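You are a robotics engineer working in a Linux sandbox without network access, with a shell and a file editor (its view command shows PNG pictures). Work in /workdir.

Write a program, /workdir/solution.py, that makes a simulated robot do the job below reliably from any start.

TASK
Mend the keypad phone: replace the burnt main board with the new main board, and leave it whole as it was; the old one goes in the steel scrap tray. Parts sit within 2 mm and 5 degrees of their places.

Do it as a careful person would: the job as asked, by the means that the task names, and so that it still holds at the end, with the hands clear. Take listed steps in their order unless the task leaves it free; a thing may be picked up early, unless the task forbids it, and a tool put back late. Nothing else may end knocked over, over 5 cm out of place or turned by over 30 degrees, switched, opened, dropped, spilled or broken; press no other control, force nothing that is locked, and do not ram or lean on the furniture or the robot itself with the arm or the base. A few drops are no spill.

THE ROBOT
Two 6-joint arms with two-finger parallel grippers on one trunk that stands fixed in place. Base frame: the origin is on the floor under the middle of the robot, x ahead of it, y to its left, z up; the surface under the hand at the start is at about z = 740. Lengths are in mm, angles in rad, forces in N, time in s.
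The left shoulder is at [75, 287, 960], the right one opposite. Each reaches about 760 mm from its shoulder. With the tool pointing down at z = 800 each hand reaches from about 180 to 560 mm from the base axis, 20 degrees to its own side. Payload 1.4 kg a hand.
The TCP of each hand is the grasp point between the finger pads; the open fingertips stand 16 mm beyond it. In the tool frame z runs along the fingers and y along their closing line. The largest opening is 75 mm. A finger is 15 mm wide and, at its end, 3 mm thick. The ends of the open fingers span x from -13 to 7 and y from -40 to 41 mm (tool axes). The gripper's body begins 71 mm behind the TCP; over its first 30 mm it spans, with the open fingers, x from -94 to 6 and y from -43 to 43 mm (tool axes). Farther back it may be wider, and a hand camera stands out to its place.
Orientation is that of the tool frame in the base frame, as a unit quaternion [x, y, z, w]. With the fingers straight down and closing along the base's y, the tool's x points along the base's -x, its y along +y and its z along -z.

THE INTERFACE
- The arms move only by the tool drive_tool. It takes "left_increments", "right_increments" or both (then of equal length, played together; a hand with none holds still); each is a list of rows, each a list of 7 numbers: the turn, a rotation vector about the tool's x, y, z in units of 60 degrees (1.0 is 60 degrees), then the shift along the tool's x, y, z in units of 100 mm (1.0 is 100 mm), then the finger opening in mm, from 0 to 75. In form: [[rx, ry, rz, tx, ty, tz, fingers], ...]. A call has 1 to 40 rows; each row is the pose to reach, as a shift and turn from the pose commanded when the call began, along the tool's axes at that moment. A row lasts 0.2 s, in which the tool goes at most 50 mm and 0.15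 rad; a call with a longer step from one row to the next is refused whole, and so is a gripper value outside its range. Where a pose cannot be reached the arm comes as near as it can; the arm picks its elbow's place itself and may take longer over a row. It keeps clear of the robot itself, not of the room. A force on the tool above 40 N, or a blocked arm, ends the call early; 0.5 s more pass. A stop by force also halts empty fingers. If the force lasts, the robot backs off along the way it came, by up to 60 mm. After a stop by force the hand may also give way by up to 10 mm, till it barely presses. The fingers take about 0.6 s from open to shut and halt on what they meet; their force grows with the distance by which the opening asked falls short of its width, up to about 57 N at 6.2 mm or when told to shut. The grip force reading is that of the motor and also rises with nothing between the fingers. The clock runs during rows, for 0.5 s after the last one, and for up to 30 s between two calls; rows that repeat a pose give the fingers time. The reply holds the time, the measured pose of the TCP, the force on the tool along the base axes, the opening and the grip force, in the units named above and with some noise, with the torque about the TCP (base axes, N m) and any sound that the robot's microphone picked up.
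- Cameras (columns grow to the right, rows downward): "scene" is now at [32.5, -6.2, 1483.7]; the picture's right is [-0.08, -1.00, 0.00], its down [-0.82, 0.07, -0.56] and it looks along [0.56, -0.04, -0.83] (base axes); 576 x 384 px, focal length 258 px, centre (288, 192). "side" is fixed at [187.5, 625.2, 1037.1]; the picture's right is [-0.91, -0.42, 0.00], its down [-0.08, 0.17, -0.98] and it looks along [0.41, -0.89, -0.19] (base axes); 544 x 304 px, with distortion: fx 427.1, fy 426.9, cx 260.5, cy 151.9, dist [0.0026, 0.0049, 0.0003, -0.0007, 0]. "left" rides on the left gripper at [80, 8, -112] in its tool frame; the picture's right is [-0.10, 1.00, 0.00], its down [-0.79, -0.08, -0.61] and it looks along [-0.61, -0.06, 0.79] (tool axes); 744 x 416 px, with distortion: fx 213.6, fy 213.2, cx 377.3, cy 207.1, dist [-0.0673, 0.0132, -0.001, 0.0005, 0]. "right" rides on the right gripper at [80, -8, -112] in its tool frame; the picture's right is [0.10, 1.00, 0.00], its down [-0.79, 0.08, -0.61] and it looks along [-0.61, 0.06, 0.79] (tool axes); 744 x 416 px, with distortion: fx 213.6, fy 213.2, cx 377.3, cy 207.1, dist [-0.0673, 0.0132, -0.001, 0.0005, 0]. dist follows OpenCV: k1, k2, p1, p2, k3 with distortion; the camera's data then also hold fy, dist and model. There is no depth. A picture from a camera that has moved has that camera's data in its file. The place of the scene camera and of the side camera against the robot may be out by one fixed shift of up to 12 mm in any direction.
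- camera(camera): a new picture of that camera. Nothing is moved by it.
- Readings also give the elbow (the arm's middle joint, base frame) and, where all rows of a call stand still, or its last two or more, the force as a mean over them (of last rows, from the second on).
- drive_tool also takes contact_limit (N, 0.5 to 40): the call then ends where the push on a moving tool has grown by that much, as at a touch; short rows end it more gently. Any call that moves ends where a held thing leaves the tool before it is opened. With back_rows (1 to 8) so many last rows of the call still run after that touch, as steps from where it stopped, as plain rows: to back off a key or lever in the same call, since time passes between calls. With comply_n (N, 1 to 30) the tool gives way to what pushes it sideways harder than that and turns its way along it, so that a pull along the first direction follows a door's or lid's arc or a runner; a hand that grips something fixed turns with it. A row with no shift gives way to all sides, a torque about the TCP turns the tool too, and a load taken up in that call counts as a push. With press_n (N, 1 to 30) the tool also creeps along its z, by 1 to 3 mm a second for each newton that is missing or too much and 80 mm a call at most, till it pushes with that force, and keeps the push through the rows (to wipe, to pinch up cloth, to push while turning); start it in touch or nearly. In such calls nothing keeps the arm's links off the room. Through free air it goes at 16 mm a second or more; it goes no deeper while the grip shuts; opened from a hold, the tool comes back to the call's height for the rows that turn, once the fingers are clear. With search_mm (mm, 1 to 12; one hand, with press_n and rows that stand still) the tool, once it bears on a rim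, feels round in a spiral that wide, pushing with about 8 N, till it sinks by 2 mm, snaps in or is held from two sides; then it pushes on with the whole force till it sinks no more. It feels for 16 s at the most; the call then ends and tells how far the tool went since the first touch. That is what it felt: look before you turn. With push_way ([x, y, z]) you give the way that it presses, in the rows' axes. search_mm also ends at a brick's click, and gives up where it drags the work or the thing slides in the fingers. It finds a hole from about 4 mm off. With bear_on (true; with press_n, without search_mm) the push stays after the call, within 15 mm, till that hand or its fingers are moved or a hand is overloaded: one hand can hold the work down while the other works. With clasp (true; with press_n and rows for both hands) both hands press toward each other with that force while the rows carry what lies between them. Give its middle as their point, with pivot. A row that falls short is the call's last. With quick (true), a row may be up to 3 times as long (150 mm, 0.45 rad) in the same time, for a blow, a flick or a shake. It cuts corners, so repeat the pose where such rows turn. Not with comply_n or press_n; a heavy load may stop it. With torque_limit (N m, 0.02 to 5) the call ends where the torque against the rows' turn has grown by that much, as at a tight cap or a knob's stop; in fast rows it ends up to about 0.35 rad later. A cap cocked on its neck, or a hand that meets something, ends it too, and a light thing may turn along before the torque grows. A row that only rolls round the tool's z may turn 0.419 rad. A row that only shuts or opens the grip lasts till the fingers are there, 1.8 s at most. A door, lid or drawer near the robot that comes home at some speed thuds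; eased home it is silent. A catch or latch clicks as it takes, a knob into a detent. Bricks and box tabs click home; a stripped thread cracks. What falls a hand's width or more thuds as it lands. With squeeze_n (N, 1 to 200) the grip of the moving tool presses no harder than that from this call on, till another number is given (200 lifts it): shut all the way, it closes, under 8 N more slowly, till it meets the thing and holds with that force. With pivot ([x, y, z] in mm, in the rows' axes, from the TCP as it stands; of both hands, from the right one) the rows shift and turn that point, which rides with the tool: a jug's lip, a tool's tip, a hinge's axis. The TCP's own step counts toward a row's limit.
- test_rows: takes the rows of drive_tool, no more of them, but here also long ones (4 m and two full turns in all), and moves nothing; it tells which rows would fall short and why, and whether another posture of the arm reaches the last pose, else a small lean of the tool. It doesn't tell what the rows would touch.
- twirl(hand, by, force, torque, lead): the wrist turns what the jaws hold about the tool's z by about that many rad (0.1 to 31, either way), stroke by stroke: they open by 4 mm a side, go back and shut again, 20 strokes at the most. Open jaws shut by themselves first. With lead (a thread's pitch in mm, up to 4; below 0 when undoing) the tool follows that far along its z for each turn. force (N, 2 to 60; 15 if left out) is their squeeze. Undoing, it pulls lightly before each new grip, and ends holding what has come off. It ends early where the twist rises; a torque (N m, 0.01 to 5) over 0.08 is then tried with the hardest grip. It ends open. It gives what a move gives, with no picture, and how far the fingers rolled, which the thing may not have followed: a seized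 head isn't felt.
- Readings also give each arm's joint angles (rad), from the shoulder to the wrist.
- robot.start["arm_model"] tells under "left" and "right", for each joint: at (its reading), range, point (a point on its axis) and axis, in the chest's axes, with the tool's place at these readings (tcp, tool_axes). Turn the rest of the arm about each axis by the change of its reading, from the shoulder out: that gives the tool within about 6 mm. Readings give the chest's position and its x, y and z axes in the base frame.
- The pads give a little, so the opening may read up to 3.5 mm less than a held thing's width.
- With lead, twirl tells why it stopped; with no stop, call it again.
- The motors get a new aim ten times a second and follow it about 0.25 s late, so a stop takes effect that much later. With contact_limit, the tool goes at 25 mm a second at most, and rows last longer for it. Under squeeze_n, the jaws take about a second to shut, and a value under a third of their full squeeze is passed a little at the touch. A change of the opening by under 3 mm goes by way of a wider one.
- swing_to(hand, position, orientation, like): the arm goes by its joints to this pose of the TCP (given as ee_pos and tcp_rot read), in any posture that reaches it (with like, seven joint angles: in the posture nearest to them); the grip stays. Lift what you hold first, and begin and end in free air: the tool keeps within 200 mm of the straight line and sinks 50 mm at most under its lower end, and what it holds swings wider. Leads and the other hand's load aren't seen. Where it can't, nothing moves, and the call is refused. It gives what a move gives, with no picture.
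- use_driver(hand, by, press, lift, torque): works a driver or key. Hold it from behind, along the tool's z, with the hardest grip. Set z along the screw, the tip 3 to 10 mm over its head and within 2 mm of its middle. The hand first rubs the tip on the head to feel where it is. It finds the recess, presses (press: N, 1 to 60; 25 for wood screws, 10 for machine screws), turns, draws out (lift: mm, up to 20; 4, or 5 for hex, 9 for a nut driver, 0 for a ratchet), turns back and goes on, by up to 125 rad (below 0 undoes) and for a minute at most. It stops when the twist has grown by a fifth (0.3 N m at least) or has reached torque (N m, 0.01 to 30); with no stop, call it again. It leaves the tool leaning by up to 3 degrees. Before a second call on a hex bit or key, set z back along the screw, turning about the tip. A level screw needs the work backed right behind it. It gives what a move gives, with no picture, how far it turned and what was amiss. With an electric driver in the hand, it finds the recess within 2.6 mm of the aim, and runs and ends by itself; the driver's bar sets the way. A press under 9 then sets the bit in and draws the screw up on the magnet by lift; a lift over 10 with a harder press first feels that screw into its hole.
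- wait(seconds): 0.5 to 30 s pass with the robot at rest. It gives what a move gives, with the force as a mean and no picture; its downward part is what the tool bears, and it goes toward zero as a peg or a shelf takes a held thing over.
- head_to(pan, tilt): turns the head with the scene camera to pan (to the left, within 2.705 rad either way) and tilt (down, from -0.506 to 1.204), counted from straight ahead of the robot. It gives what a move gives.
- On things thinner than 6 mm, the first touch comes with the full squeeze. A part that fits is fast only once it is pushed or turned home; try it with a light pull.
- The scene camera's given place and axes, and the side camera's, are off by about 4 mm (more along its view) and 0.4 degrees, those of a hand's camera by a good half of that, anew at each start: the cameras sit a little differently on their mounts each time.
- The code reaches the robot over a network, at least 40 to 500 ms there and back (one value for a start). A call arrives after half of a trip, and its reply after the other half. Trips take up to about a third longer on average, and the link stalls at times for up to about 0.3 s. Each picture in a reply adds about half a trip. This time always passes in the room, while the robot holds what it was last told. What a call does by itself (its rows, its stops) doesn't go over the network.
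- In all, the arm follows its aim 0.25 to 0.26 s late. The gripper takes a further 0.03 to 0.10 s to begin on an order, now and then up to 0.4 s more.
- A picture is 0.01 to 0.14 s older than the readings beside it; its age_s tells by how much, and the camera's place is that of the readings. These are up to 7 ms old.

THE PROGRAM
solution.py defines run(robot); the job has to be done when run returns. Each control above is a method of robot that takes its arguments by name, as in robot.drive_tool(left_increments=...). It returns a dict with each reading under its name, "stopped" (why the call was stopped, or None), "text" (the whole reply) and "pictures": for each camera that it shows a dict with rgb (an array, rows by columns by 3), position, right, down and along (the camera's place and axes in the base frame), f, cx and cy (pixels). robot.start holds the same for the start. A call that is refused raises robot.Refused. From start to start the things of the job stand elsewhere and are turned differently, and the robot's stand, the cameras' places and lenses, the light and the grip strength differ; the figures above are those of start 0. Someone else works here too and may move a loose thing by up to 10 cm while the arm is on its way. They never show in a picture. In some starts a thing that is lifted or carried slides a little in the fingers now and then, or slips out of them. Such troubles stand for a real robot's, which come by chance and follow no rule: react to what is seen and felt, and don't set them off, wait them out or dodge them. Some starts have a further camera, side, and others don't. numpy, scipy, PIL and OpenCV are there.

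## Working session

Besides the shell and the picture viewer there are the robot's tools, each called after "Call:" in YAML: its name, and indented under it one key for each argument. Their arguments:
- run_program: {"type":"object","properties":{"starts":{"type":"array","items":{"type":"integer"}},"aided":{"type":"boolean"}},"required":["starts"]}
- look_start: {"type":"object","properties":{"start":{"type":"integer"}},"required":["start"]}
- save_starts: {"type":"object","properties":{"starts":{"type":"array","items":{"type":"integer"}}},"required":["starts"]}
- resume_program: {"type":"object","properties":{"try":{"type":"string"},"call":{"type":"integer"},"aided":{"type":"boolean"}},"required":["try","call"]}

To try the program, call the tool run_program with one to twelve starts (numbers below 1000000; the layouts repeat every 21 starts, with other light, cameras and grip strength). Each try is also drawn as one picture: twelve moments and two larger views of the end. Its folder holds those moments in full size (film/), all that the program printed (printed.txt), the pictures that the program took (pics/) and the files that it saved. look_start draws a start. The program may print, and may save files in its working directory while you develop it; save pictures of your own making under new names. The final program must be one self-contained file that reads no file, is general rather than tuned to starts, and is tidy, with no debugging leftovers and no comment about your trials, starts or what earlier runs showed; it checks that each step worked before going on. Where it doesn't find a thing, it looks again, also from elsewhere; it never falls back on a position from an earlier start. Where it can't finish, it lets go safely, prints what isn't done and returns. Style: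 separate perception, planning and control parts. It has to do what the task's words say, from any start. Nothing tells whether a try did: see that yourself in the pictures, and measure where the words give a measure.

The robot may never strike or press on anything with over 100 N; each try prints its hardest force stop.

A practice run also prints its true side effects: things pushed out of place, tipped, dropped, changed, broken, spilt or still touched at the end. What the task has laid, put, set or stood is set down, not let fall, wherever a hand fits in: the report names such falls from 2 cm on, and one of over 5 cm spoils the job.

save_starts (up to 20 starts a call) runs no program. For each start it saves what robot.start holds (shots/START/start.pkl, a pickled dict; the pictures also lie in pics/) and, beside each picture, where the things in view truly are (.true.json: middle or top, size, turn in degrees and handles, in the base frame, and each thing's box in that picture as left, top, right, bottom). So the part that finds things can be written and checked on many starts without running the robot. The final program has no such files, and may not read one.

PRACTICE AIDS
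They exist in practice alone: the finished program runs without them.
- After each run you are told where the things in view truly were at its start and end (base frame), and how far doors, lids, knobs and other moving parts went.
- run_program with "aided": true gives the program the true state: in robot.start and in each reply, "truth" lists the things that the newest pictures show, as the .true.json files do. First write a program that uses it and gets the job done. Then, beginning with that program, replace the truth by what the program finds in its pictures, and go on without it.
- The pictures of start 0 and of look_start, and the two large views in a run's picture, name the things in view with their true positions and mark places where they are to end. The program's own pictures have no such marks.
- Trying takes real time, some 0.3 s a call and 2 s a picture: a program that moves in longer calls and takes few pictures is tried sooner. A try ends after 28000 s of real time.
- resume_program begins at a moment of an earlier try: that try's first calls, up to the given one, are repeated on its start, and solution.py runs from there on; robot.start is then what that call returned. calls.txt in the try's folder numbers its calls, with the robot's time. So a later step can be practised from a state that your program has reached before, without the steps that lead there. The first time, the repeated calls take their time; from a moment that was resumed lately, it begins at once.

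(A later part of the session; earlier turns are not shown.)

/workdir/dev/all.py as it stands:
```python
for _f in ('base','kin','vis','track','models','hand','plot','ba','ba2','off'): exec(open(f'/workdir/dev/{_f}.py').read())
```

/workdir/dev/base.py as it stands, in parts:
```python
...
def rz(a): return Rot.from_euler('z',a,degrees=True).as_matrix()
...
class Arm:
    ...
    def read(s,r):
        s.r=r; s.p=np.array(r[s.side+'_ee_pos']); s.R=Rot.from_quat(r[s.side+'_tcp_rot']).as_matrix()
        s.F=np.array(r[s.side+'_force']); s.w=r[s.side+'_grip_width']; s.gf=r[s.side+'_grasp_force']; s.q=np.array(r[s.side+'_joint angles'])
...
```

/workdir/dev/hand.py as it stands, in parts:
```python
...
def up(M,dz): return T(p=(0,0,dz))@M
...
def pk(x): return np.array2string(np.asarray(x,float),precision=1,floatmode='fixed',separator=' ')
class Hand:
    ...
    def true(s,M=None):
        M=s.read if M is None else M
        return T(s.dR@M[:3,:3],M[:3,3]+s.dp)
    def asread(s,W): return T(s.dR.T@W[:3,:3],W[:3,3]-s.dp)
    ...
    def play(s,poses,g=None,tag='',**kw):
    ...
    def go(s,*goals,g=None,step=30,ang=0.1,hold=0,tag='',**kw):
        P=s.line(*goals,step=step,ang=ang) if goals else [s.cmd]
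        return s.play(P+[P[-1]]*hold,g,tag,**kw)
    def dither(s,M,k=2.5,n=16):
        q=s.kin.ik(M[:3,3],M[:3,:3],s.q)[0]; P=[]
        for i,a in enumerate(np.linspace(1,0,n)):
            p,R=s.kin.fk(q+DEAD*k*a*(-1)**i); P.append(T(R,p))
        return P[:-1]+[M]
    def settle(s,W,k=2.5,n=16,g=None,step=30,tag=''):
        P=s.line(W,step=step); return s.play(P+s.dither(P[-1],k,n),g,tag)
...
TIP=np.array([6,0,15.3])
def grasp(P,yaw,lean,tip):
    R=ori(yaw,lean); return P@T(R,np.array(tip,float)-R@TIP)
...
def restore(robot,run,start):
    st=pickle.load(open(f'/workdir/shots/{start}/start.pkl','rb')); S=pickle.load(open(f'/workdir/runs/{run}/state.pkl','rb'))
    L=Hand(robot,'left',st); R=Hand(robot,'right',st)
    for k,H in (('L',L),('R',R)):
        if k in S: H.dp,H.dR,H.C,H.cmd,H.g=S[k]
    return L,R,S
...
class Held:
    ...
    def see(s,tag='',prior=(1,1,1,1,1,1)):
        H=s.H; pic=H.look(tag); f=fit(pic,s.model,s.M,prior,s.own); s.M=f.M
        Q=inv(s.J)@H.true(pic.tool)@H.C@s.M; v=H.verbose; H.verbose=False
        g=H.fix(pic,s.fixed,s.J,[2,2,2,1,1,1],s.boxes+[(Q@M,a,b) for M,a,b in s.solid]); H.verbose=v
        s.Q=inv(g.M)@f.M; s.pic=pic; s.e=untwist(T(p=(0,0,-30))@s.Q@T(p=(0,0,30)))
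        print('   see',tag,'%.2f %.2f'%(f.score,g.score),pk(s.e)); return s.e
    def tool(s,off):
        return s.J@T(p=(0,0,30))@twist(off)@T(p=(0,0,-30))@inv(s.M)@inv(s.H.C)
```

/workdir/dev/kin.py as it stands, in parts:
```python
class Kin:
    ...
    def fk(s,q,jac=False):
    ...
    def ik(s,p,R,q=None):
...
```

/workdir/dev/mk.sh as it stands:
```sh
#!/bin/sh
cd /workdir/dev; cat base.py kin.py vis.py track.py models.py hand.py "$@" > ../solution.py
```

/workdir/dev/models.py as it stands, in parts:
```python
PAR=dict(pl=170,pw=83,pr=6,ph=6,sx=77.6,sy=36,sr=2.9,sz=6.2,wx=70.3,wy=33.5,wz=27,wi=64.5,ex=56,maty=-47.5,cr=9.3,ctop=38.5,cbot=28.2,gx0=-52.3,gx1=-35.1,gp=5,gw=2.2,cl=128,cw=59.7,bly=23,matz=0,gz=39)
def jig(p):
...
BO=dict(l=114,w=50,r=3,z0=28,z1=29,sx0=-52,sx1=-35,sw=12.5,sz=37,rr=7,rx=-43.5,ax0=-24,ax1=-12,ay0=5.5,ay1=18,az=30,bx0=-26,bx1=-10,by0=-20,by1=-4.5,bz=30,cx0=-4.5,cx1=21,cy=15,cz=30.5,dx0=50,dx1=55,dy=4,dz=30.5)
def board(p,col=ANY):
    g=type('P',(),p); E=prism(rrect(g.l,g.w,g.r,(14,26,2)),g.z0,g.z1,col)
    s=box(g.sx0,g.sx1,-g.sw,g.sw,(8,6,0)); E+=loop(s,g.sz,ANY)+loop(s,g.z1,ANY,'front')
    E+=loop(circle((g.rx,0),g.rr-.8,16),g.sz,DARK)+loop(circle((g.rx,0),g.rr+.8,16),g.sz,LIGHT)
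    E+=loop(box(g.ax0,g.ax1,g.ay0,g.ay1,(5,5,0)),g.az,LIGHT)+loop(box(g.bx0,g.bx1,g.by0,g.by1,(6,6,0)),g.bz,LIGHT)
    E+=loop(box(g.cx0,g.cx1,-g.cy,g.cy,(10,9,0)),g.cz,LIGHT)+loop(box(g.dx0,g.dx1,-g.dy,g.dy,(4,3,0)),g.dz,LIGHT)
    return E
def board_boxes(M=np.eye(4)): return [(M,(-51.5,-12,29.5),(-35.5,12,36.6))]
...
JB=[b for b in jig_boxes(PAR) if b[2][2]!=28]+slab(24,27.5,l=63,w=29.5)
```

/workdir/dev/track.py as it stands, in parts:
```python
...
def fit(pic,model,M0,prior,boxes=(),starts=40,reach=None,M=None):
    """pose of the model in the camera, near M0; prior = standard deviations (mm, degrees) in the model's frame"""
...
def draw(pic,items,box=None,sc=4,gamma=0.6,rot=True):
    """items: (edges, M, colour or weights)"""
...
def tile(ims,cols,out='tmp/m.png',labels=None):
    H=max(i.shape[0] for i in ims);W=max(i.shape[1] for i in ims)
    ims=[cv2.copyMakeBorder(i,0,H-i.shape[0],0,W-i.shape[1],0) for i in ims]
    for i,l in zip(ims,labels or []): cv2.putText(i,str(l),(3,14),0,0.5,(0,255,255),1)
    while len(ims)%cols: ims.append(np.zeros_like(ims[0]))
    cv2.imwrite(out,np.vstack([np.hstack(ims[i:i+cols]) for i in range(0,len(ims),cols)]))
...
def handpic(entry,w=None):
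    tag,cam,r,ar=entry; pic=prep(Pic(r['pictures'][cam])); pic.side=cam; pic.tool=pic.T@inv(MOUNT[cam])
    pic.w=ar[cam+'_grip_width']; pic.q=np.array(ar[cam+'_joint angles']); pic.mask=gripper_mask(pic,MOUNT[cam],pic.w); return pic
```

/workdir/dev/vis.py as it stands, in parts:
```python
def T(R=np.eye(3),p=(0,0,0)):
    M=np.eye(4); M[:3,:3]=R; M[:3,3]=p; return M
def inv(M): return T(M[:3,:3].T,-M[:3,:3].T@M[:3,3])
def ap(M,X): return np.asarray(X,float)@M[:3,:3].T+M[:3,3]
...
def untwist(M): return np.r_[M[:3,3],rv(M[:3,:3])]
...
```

```bash
cd /workdir
cat >> dev/hand.py <<'E'
KQ=np.array([80,80,80,10,10,10.])
def qof(H,M): return H.kin.ik(M[:3,3],M[:3,:3],H.q)[0]
def at(H,q):
    p,R=H.kin.fk(q); return T(R,p)
def push(H,q,point,F):
    p,R,J=H.kin.fk(q,True); F=np.array(F,float)
    return (J[:3].T@F+J[3:].T@np.cross(ap(T(R,p),point)-p,F))/1000/KQ
def arc(H,M,dz):
    """read pose from which the shoulder alone lowers the tool by dz onto M"""
    q=qof(H,M); J=H.kin.fk(q,True)[2]; q[1]+=dz/(J[2,1]+np.cross(J[3:,1],M[:3,:3]@TIP)[2]); return at(H,q)
E
cat > dev/e7.py <<'E'
def run(robot):
    L,R,S=restore(robot,'014_start5',5); J=T(rz(-90),[507,115,742]); L.verbose=False
    h=Held(L,J,board(BO),board_boxes(),[(np.eye(4),(-58,-26,27.5),(58,26,30))]+board_boxes(),jig(PAR),JB,grasp(np.eye(4),90,25,[-44,-2,31.5]))
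    h.see('h'); rng=np.random.default_rng(0); e1=np.eye(6)[1]
    for trial in range(14):
        off=np.r_[rng.uniform(-1,1,2),0,0,0,0]; print('TRIAL',trial)
        L.settle(L.true(arc(L,L.asread(h.tool(off)),6))); h.see('hover')
        q=qof(L,L.read); qc=qof(L,L.cmd); Jc=L.kin.fk(q,True)[2]; dq=h.e[2]/-Jc[2,1]
        print('   predict',pk(untwist(T(p=(0,0,-30))@inv(J)@L.true(at(L,q+e1*dq))@L.C@h.M@T(p=(0,0,30)))))
        end=qc+e1*(q[1]-qc[1]+dq+0.016)
        L.play([at(L,qc+(end-qc)*u) for u in np.linspace(0,1,9)[1:]]+[at(L,end)]); h.see('down')
        f=push(L,q,TIP,[0,0,-3]); end2=qc+e1*(q[1]-qc[1]+dq)+f
        L.play([at(L,end+(end2-end)*u) for u in (.3,.6,1)]+L.dither(at(L,end2),1.8,12)); h.see('dith'); print('      F',L.F)
        L.go(up(L.true(),12),step=5)
E
dev/mk.sh e7.py
```

```text
(no output)
```

Call:
resume_program:
  try: "014_start5"
  call: 150
  aided: true

```text
start 5: the program ran to its end; ended at 375 s after 99 calls; force stops 0; side effects: kp burnt is still touched; picture: runs/018_start5/film.png
truly, at the start (base frame, mm): new main board middle [479.0, 274.0, 758.0], turned -94.0 degrees; front shell middle [507.0, 115.0, 769.0], turned -90.0 degrees; red back cover middle [507.0, 115.0, 776.0], turned -90.0 degrees; scrap top [512.0, -80.0, 746.0], turned -90.0 degrees; parts stand middle [479.0, 274.0, 748.0], turned -94.0 degrees; steel scrap tray middle [512.0, -80.0, 751.0], turned -90.0 degrees; blue main board middle [538.0, 477.0, 755.0], turned -90.0 degrees; parts stand middle [625.0, -55.0, 748.0], turned -90.0 degrees; white speaker cover middle [612.0, 489.0, 752.0], turned -90.0 degrees; black phone battery middle [538.0, 559.0, 757.0], turned -90.0 degrees
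truly, at the end (base frame, mm): new main board middle [481.0, 275.0, 758.0], turned -92.0 degrees; blue phone battery middle [392.0, 46.0, 743.0], turned -90.0 degrees; front shell middle [507.0, 115.0, 769.0], turned -90.0 degrees; grey middle frame middle [303.0, 149.0, 744.0], turned -90.0 degrees; red back cover middle [397.0, 232.0, 746.0], turned -90.0 degrees; burnt main board middle [508.0, 116.0, 783.0], turned -90.0 degrees; scrap top [512.0, -80.0, 746.0], turned -90.0 degrees; parts stand middle [482.0, 274.0, 748.0], turned -92.0 degrees; steel scrap tray middle [512.0, -80.0, 751.0], turned -90.0 degrees; parts stand middle [625.0, -55.0, 748.0], turned -90.0 degrees; blue main board middle [538.0, 477.0, 755.0], turned -90.0 degrees; leaflet middle [855.0, 121.0, 873.0], turned -89.0 degrees; white speaker cover middle [612.0, 489.0, 752.0], turned -90.0 degrees; parts stand middle [610.0, 525.0, 748.0], turned -90.0 degrees; black phone battery middle [538.0, 559.0, 757.0], turned -90.0 degrees; teal back cover middle [692.0, 525.0, 751.0], turned -90.0 degrees
0.71 0.81 [-0.2  1.5 -0.1 -0.9 -0.1  0.4]
   see dith 0.72 0.82 [-0.1  1.7 -0.4 -0.5 -0.2  0.1]
      F [-2.8  0.   3. ]
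TRIAL 4
   see hover 0.81 0.80 [ 0.1  1.6  3.9  0.2 -0.2 -0.6]
   predict [-0.4  0.1 -0.1 -0.3 -0.0 -0.5]
   see down 0.79 0.81 [-0.4  1.8  0.8 -0.8 -0.2 -0.4]
   see dith 0.70 0.81 [ 0.1  1.6 -0.9 -0.3 -0.3 -0.2]
      F [0.1 0.1 2. ]
TRIAL 5
   see hover 0.75 0.79 [ 1.2 -1.7  5.6  0.3  0.5 -0.0]
   predict [ 0.5 -3.8 -0.2 -0.4  0.7 -0.0]
   see down 0.80 0.81 [ 1.4 -0.6  2.0 -0.3 -0.1  0.3]
   see dith 0.81 0.79 [ 2.1 -0.3  1.8 -0.3 -0.4  0.0]
      F [ 4.5 -1.4  2.3]
TRIAL 6
   see hover 0.76 0.81 [-0.1  1.3  5.7  1.2  0.3 -0.0]
   predict [-0.8 -0.9 -0.2  0.5  0.5  0.0]
   see down 0.77 0.82 [-0.1  0.2  0.3  1.2  0.3 -0.4]
   see dith 0.80 0.81 [ 0.2 -0.1  0.0  1.5  0.1 -0.0]
      F [0.1 0.3 2.8]
TRIAL 7
   see hover 0.80 0.79 [ 0.9  0.9  5.2 -0.5 -0.2 -0.0]
   predict [ 0.2 -1.2 -0.2 -1.2  0.0  0.0]
   see down 0.69 0.81 [ 0.3  0.7  0.2 -0.7  0.2  0.2]
   see dith 0.72 0.82 [ 0.3  0.9  0.1 -0.3  0.1  0.2]
      F [-0.8  0.5  3. ]
TRIAL 8
   see hover 0.81 0.80 [ 2.2  1.1  3.8  0.2 -0.2 -0.3]
   predict [ 1.7 -0.4 -0.1 -0.3 -0.0 -0.3]
   see down 0.78 0.79 [ 2.7  2.6  1.8 -0.4 -0.5 -0.8]
   see dith 0.78 0.80 [ 2.5  2.8  1.6 -0.4 -0.8 -0.7]
      F [1.2 0.5 1.2]
TRIAL 9
   see hover 0.80 0.80 [-0.2  0.5  6.3  1.5  0.3  0.3]
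   predict [-1.0 -2.0 -0.2  0.8  0.6  0.3]
   see down 0.79 0.81 [-0.1  1.4  1.0  0.4  0.2  0.3]
   see dith 0.80 0.81 [0.1 0.2 0.1 1.8 0.0 0.1]
      F [ 0.8 -0.4  3. ]
TRIAL 10
   see hover 0.80 0.80 [-0.7  1.4  4.5 -0.2 -0.2 -0.1]
   predict [-1.3 -0.3 -0.2 -0.7  0.0 -0.0]
   see down 0.80 0.81 [-0.4  1.6  1.4 -1.3 -0.5 -0.1]
   see dith 0.74 0.82 [ 0.0  1.3 -0.5 -0.3 -0.3 -0.1]
      F [-5.1  1.9  3.9]
TRIAL 11
   see hover 0.77 0.79 [-0.0  2.2  6.0  0.4 -0.1 -0.1]
   predict [-0.8 -0.2 -0.2 -0.3  0.2 -0.0]
   see down 0.73 0.81 [-0.1  0.7 -0.1  0.6  0.2  0.1]
   see dith 0.78 0.81 [-0.2  0.1 -0.1  1.5  0.2  0.2]
      F [-2.1  1.1  2.5]
TRIAL 12
   see hover 0.85 0.81 [-0.7  1.9  3.6 -0.7 -0.4 -0.1]
   predict [-1.1  0.4 -0.1 -1.1 -0.2 -0.1]
   see down 0.79 0.82 [-0.8  1.3  2.2 -1.9 -0.6  0.0]
   see dith 0.68 0.80 [-0.0  1.0 -0.1 -1.3 -0.2  0.0]
      F [-0.2  0.5  2.3]
TRIAL 13
   see hover 0.81 0.79 [ 0.1  3.3  5.3  0.7 -0.1  0.1]
   predict [-0.6  1.3 -0.2  0.0  0.1  0.2]
   see down 0.78 0.80 [ 0.1  3.7  1.7  0.3 -0.4 -0.5]
   see dith 0.78 0.81 [ 0.6  3.5  1.6  0.4 -0.6 -0.7]
      F [-0.4  0.5  2.6]
```

```bash
cd /workdir; cat runs/018_start5/printed.txt | sed 's/   see \(....\)r\? ....  *....//; s/   predict/P/' | tr '\n' ' ' | sed 's/TRIAL/\n/g' | tr -s ' '
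```

```text
 see h 0.81 0.81 [ 0.1 -1.3 41.0 0.3 0.1 0.7] 
 0 [-0.6 2.4 5.4 0.5 -0.4 -0.4] P [-1.3 0.3 -0.2 -0.1 -0.2 -0.3] [-0.9 1.9 1.7 -0.3 -0.6 -0.4] [-0.8 2.1 1.5 -0.5 -0.6 -0.6] F [-2. 1.7 3.5] 
 1 [-0.8 -0.6 5.7 1.1 0.1 0.1] P [-1.5 -2.8 -0.2 0.4 0.3 0.1] [-0.2 -0.3 2.0 0.0 -0.5 -0.0] [-0.4 0.3 1.6 0.0 -0.3 0.4] F [ 0.2 -0.9 2.3] 
 2 [-0.2 1.9 5.1 1.1 0.3 0.2] P [-0.8 -0.1 -0.2 0.5 0.5 0.3] [-0.5 1.5 0.5 0.1 0.1 0.3] [-0.1 0.2 -0.1 1.4 0.1 0.2] F [ 3. -1.5 2.6] 
 3 [ 0.5 2.6 5.3 -0.8 -0.0 0.1] P [-0.2 0.5 -0.2 -1.4 0.2 0.1] [-0.2 1.5 -0.1 -0.9 -0.1 0.4] [-0.1 1.7 -0.4 -0.5 -0.2 0.1] F [-2.8 0. 3. ] 
 4 [ 0.1 1.6 3.9 0.2 -0.2 -0.6] P [-0.4 0.1 -0.1 -0.3 -0.0 -0.5] [-0.4 1.8 0.8 -0.8 -0.2 -0.4] [ 0.1 1.6 -0.9 -0.3 -0.3 -0.2] F [0.1 0.1 2. ] 
 5 [ 1.2 -1.7 5.6 0.3 0.5 -0.0] P [ 0.5 -3.8 -0.2 -0.4 0.7 -0.0] [ 1.4 -0.6 2.0 -0.3 -0.1 0.3] [ 2.1 -0.3 1.8 -0.3 -0.4 0.0] F [ 4.5 -1.4 2.3] 
 6 [-0.1 1.3 5.7 1.2 0.3 -0.0] P [-0.8 -0.9 -0.2 0.5 0.5 0.0] [-0.1 0.2 0.3 1.2 0.3 -0.4] [ 0.2 -0.1 0.0 1.5 0.1 -0.0] F [0.1 0.3 2.8] 
 7 [ 0.9 0.9 5.2 -0.5 -0.2 -0.0] P [ 0.2 -1.2 -0.2 -1.2 0.0 0.0] [ 0.3 0.7 0.2 -0.7 0.2 0.2] [ 0.3 0.9 0.1 -0.3 0.1 0.2] F [-0.8 0.5 3. ] 
 8 [ 2.2 1.1 3.8 0.2 -0.2 -0.3] P [ 1.7 -0.4 -0.1 -0.3 -0.0 -0.3] [ 2.7 2.6 1.8 -0.4 -0.5 -0.8] [ 2.5 2.8 1.6 -0.4 -0.8 -0.7] F [1.2 0.5 1.2] 
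 9 [-0.2 0.5 6.3 1.5 0.3 0.3] P [-1.0 -2.0 -0.2 0.8 0.6 0.3] [-0.1 1.4 1.0 0.4 0.2 0.3] [0.1 0.2 0.1 1.8 0.0 0.1] F [ 0.8 -0.4 3. ] 
 10 [-0.7 1.4 4.5 -0.2 -0.2 -0.1] P [-1.3 -0.3 -0.2 -0.7 0.0 -0.0] [-0.4 1.6 1.4 -1.3 -0.5 -0.1] [ 0.0 1.3 -0.5 -0.3 -0.3 -0.1] F [-5.1 1.9 3.9] 
 11 [-0.0 2.2 6.0 0.4 -0.1 -0.1] P [-0.8 -0.2 -0.2 -0.3 0.2 -0.0] [-0.1 0.7 -0.1 0.6 0.2 0.1] [-0.2 0.1 -0.1 1.5 0.2 0.2] F [-2.1 1.1 2.5] 
 12 [-0.7 1.9 3.6 -0.7 -0.4 -0.1] P [-1.1 0.4 -0.1 -1.1 -0.2 -0.1] [-0.8 1.3 2.2 -1.9 -0.6 0.0] [-0.0 1.0 -0.1 -1.3 -0.2 0.0] F [-0.2 0.5 2.3] 
 13 [ 0.1 3.3 5.3 0.7 -0.1 0.1] P [-0.6 1.3 -0.2 0.0 0.1 0.2] [ 0.1 3.7 1.7 0.3 -0.4 -0.5] [ 0.6 3.5 1.6 0.4 -0.6 -0.7] F [-0.4 0.5 2.6] 
```

```bash
cd /workdir
cat > tmp/u9.py <<'E'
exec(open('dev/all.py').read())
J=T(rz(-90),[507,115,742]); S=pickle.load(open('runs/014_start5/state.pkl','rb')); dp,dR,C=S['L'][:3]
l=pickle.load(open('runs/018_start5/log.pkl','rb')); G=grasp(np.eye(4),90,25,[-44,-2,31.5]); ims=[]
for i in (1,7,9,12,15,21,24,30,33,36,39):
    pic=handpic(l[i]); f=fit(pic,board(BO),inv(G@C),[1,1,1,1,1,1],board_boxes())
    M0=inv(T(dR@pic.tool[:3,:3],pic.tool[:3,3]+dp)@C)@J; Q=inv(M0)@f.M
    g=fit(pic,jig(PAR),M0,[2,2,2,1,1,1],JB+[(Q,(-58,-26,27.5),(58,26,30))])
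    z=T(p=(0,0,30)); print(i,l[i][0],'board in hand',pk(untwist(inv(z)@G@C@f.M@z)),'jig',pk(untwist(inv(z)@inv(M0)@g.M@z)),'rel',pk(untwist(inv(z)@inv(g.M)@f.M@z)),'sd',pk(f.sd*10))
    if i in(30,39): ims.append(draw(pic,[(f.E,f.M,f.w),(g.E,g.M,g.w)],box=(170,100,450,220),sc=6))
tile(ims,1)
E
python3 tmp/u9.py
```

```text
1 hover board in hand [ 0.2  0.2 -0.4  0.0 -0.3  0.1] jig [-0.3  0.2  0.4  0.1  0.0 -0.0] rel [-0.6  2.4  5.4  0.5 -0.4 -0.4] sd [2.7 4.9 2.9 2.8 2.4 3.5]
7 hover board in hand [ 0.1 -0.2 -0.2 -0.0 -0.1  0.3] jig [-0.5  0.3 -0.1  0.0  0.0 -0.0] rel [-0.3  1.5  5.3  1.0  0.4  0.4] sd [2.5 4.7 2.8 2.8 2.3 3.4]
9 dith board in hand [-0.0 -0.3  0.1  0.8  0.1  0.3] jig [-0.4 -0.4 -0.3 -0.1  0.1 -0.0] rel [-0.2 -0.1  0.1  1.4  0.3  0.4] sd [2.5 4.5 2.8 2.8 2.3 3.4]
12 dith board in hand [ 0.1  0.8 -0.5  0.0 -0.3  0.4] jig [-0.7 -0.2 -0.2 -0.1  0.1  0.0] rel [-0.1  1.3 -0.1 -0.5 -0.0  0.2] sd [2.6 4.7 2.9 2.9 2.3 3.5]
15 dith board in hand [-0.0 -0.3  0.1  1.1  0.1  0.3] jig [-0.4 -0.5 -0.3 -0.1  0.1 -0.0] rel [-0.3 -0.2  0.2  1.0  0.4  0.2] sd [2.5 4.6 2.8 2.8 2.4 3.4]
21 dith board in hand [-0.0 -0.4  0.3  0.6 -0.2  0.2] jig [ 0.0 -0.4 -0.3 -0.1  0.1 -0.1] rel [ 0.1 -0.3  0.2  1.4  0.2  0.2] sd [2.6 4.7 2.9 2.7 2.3 3.4]
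24 dith board in hand [ 0.1  0.3 -0.0  0.3 -0.3  0.4] jig [ 0.4 -0.5 -0.2 -0.1  0.0 -0.1] rel [ 0.2  0.6  0.2 -0.2  0.2  0.3] sd [2.6 4.7 2.9 2.9 2.4 3.5]
30 dith board in hand [ 0.1 -0.3  0.2  0.5 -0.3  0.2] jig [-0.7 -0.1 -0.6 -0.1  0.1 -0.1] rel [-0.1 -0.2  0.4  1.7  0.2  0.4] sd [2.5 4.6 2.8 2.7 2.3 3.4]
33 dith board in hand [ 0.1  0.4 -0.0  0.4 -0.4  0.3] jig [-0.6 -0.2 -0.3 -0.1  0.1  0.0] rel [-0.2  0.7 -0.0  0.1  0.0  0.2] sd [2.6 4.7 2.9 2.9 2.4 3.4]
36 dith board in hand [ 0.0 -0.4  0.4  1.1 -0.2  0.3] jig [-0.2 -0.6 -0.5 -0.1  0.1 -0.0] rel [-0.2 -0.2  0.1  1.3  0.3  0.4] sd [2.6 4.6 2.9 2.8 2.4 3.4]
39 dith board in hand [ 0.1  0.6  0.0  0.3 -0.6  0.5] jig [-1.1  0.1 -0.3 -0.1 -0.0  0.1] rel [-0.1  0.7  0.2 -0.8 -0.0  0.3] sd [2.6 4.8 2.9 2.9 2.4 3.5]
```

View /workdir/tmp/m.png

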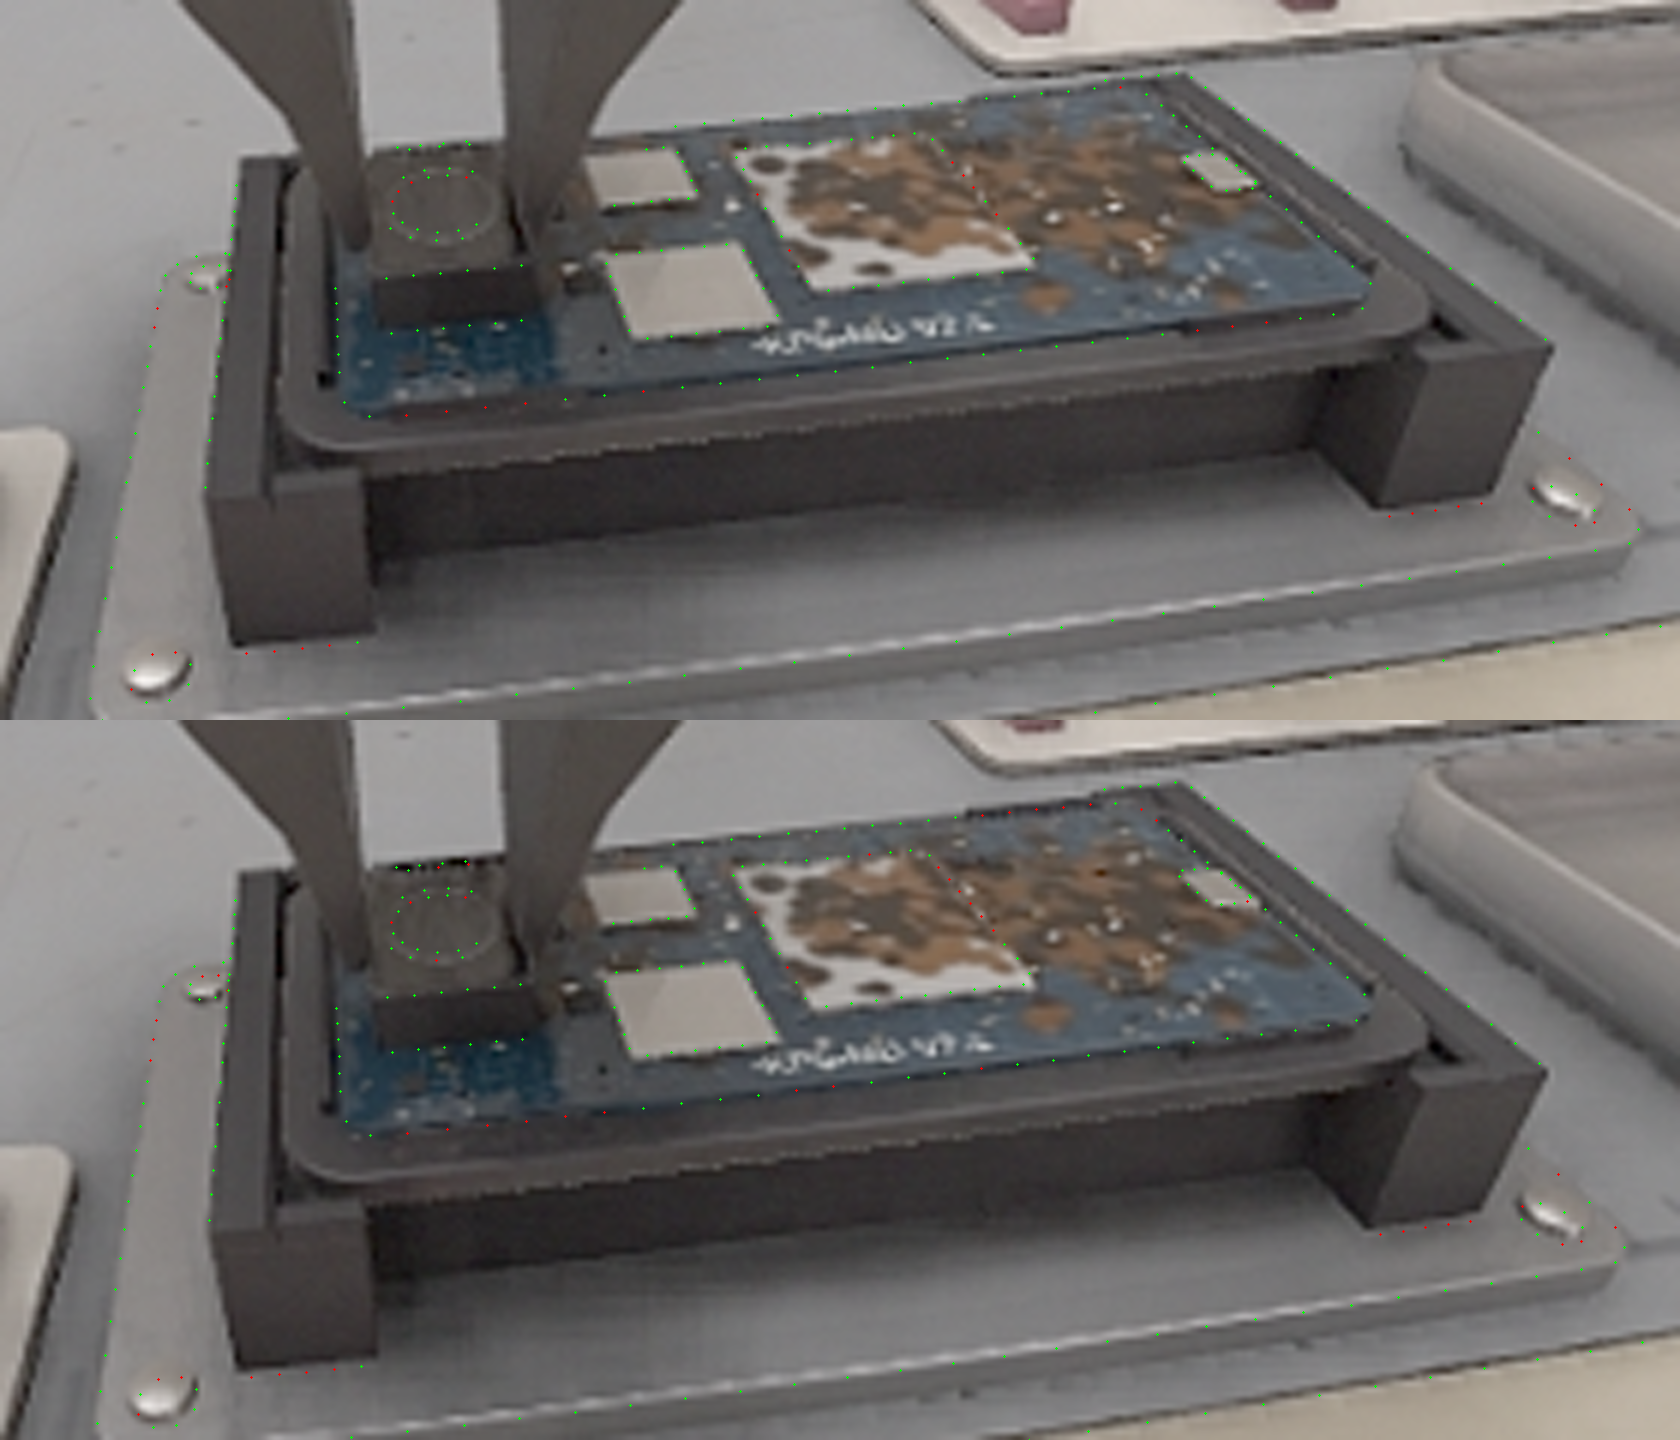

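```bash
cd /workdir; ls; ls dev; wc -l dev/*.py
```

```text
dev
pics
runs
shots
solution.py
start0
tmp
all.py
ba.py
ba2.py
base.py
e1.py
e2.py
e3.py
e4.py
e5.py
e6.py
e7.py
e8.py
hand.py
kin.py
mk.sh
models.py
mont.py
off.py
plot.py
track.py
vis.py
    1 dev/all.py
   21 dev/ba.py
   29 dev/ba2.py
   37 dev/base.py
   36 dev/e1.py
   24 dev/e2.py
   10 dev/e3.py
   23 dev/e4.py
    9 dev/e5.py
   14 dev/e6.py
   14 dev/e7.py
   11 dev/e8.py
  102 dev/hand.py
   33 dev/kin.py
   73 dev/models.py
   18 dev/mont.py
   11 dev/off.py
   14 dev/plot.py
  128 dev/track.py
   52 dev/vis.py
  660 total
```

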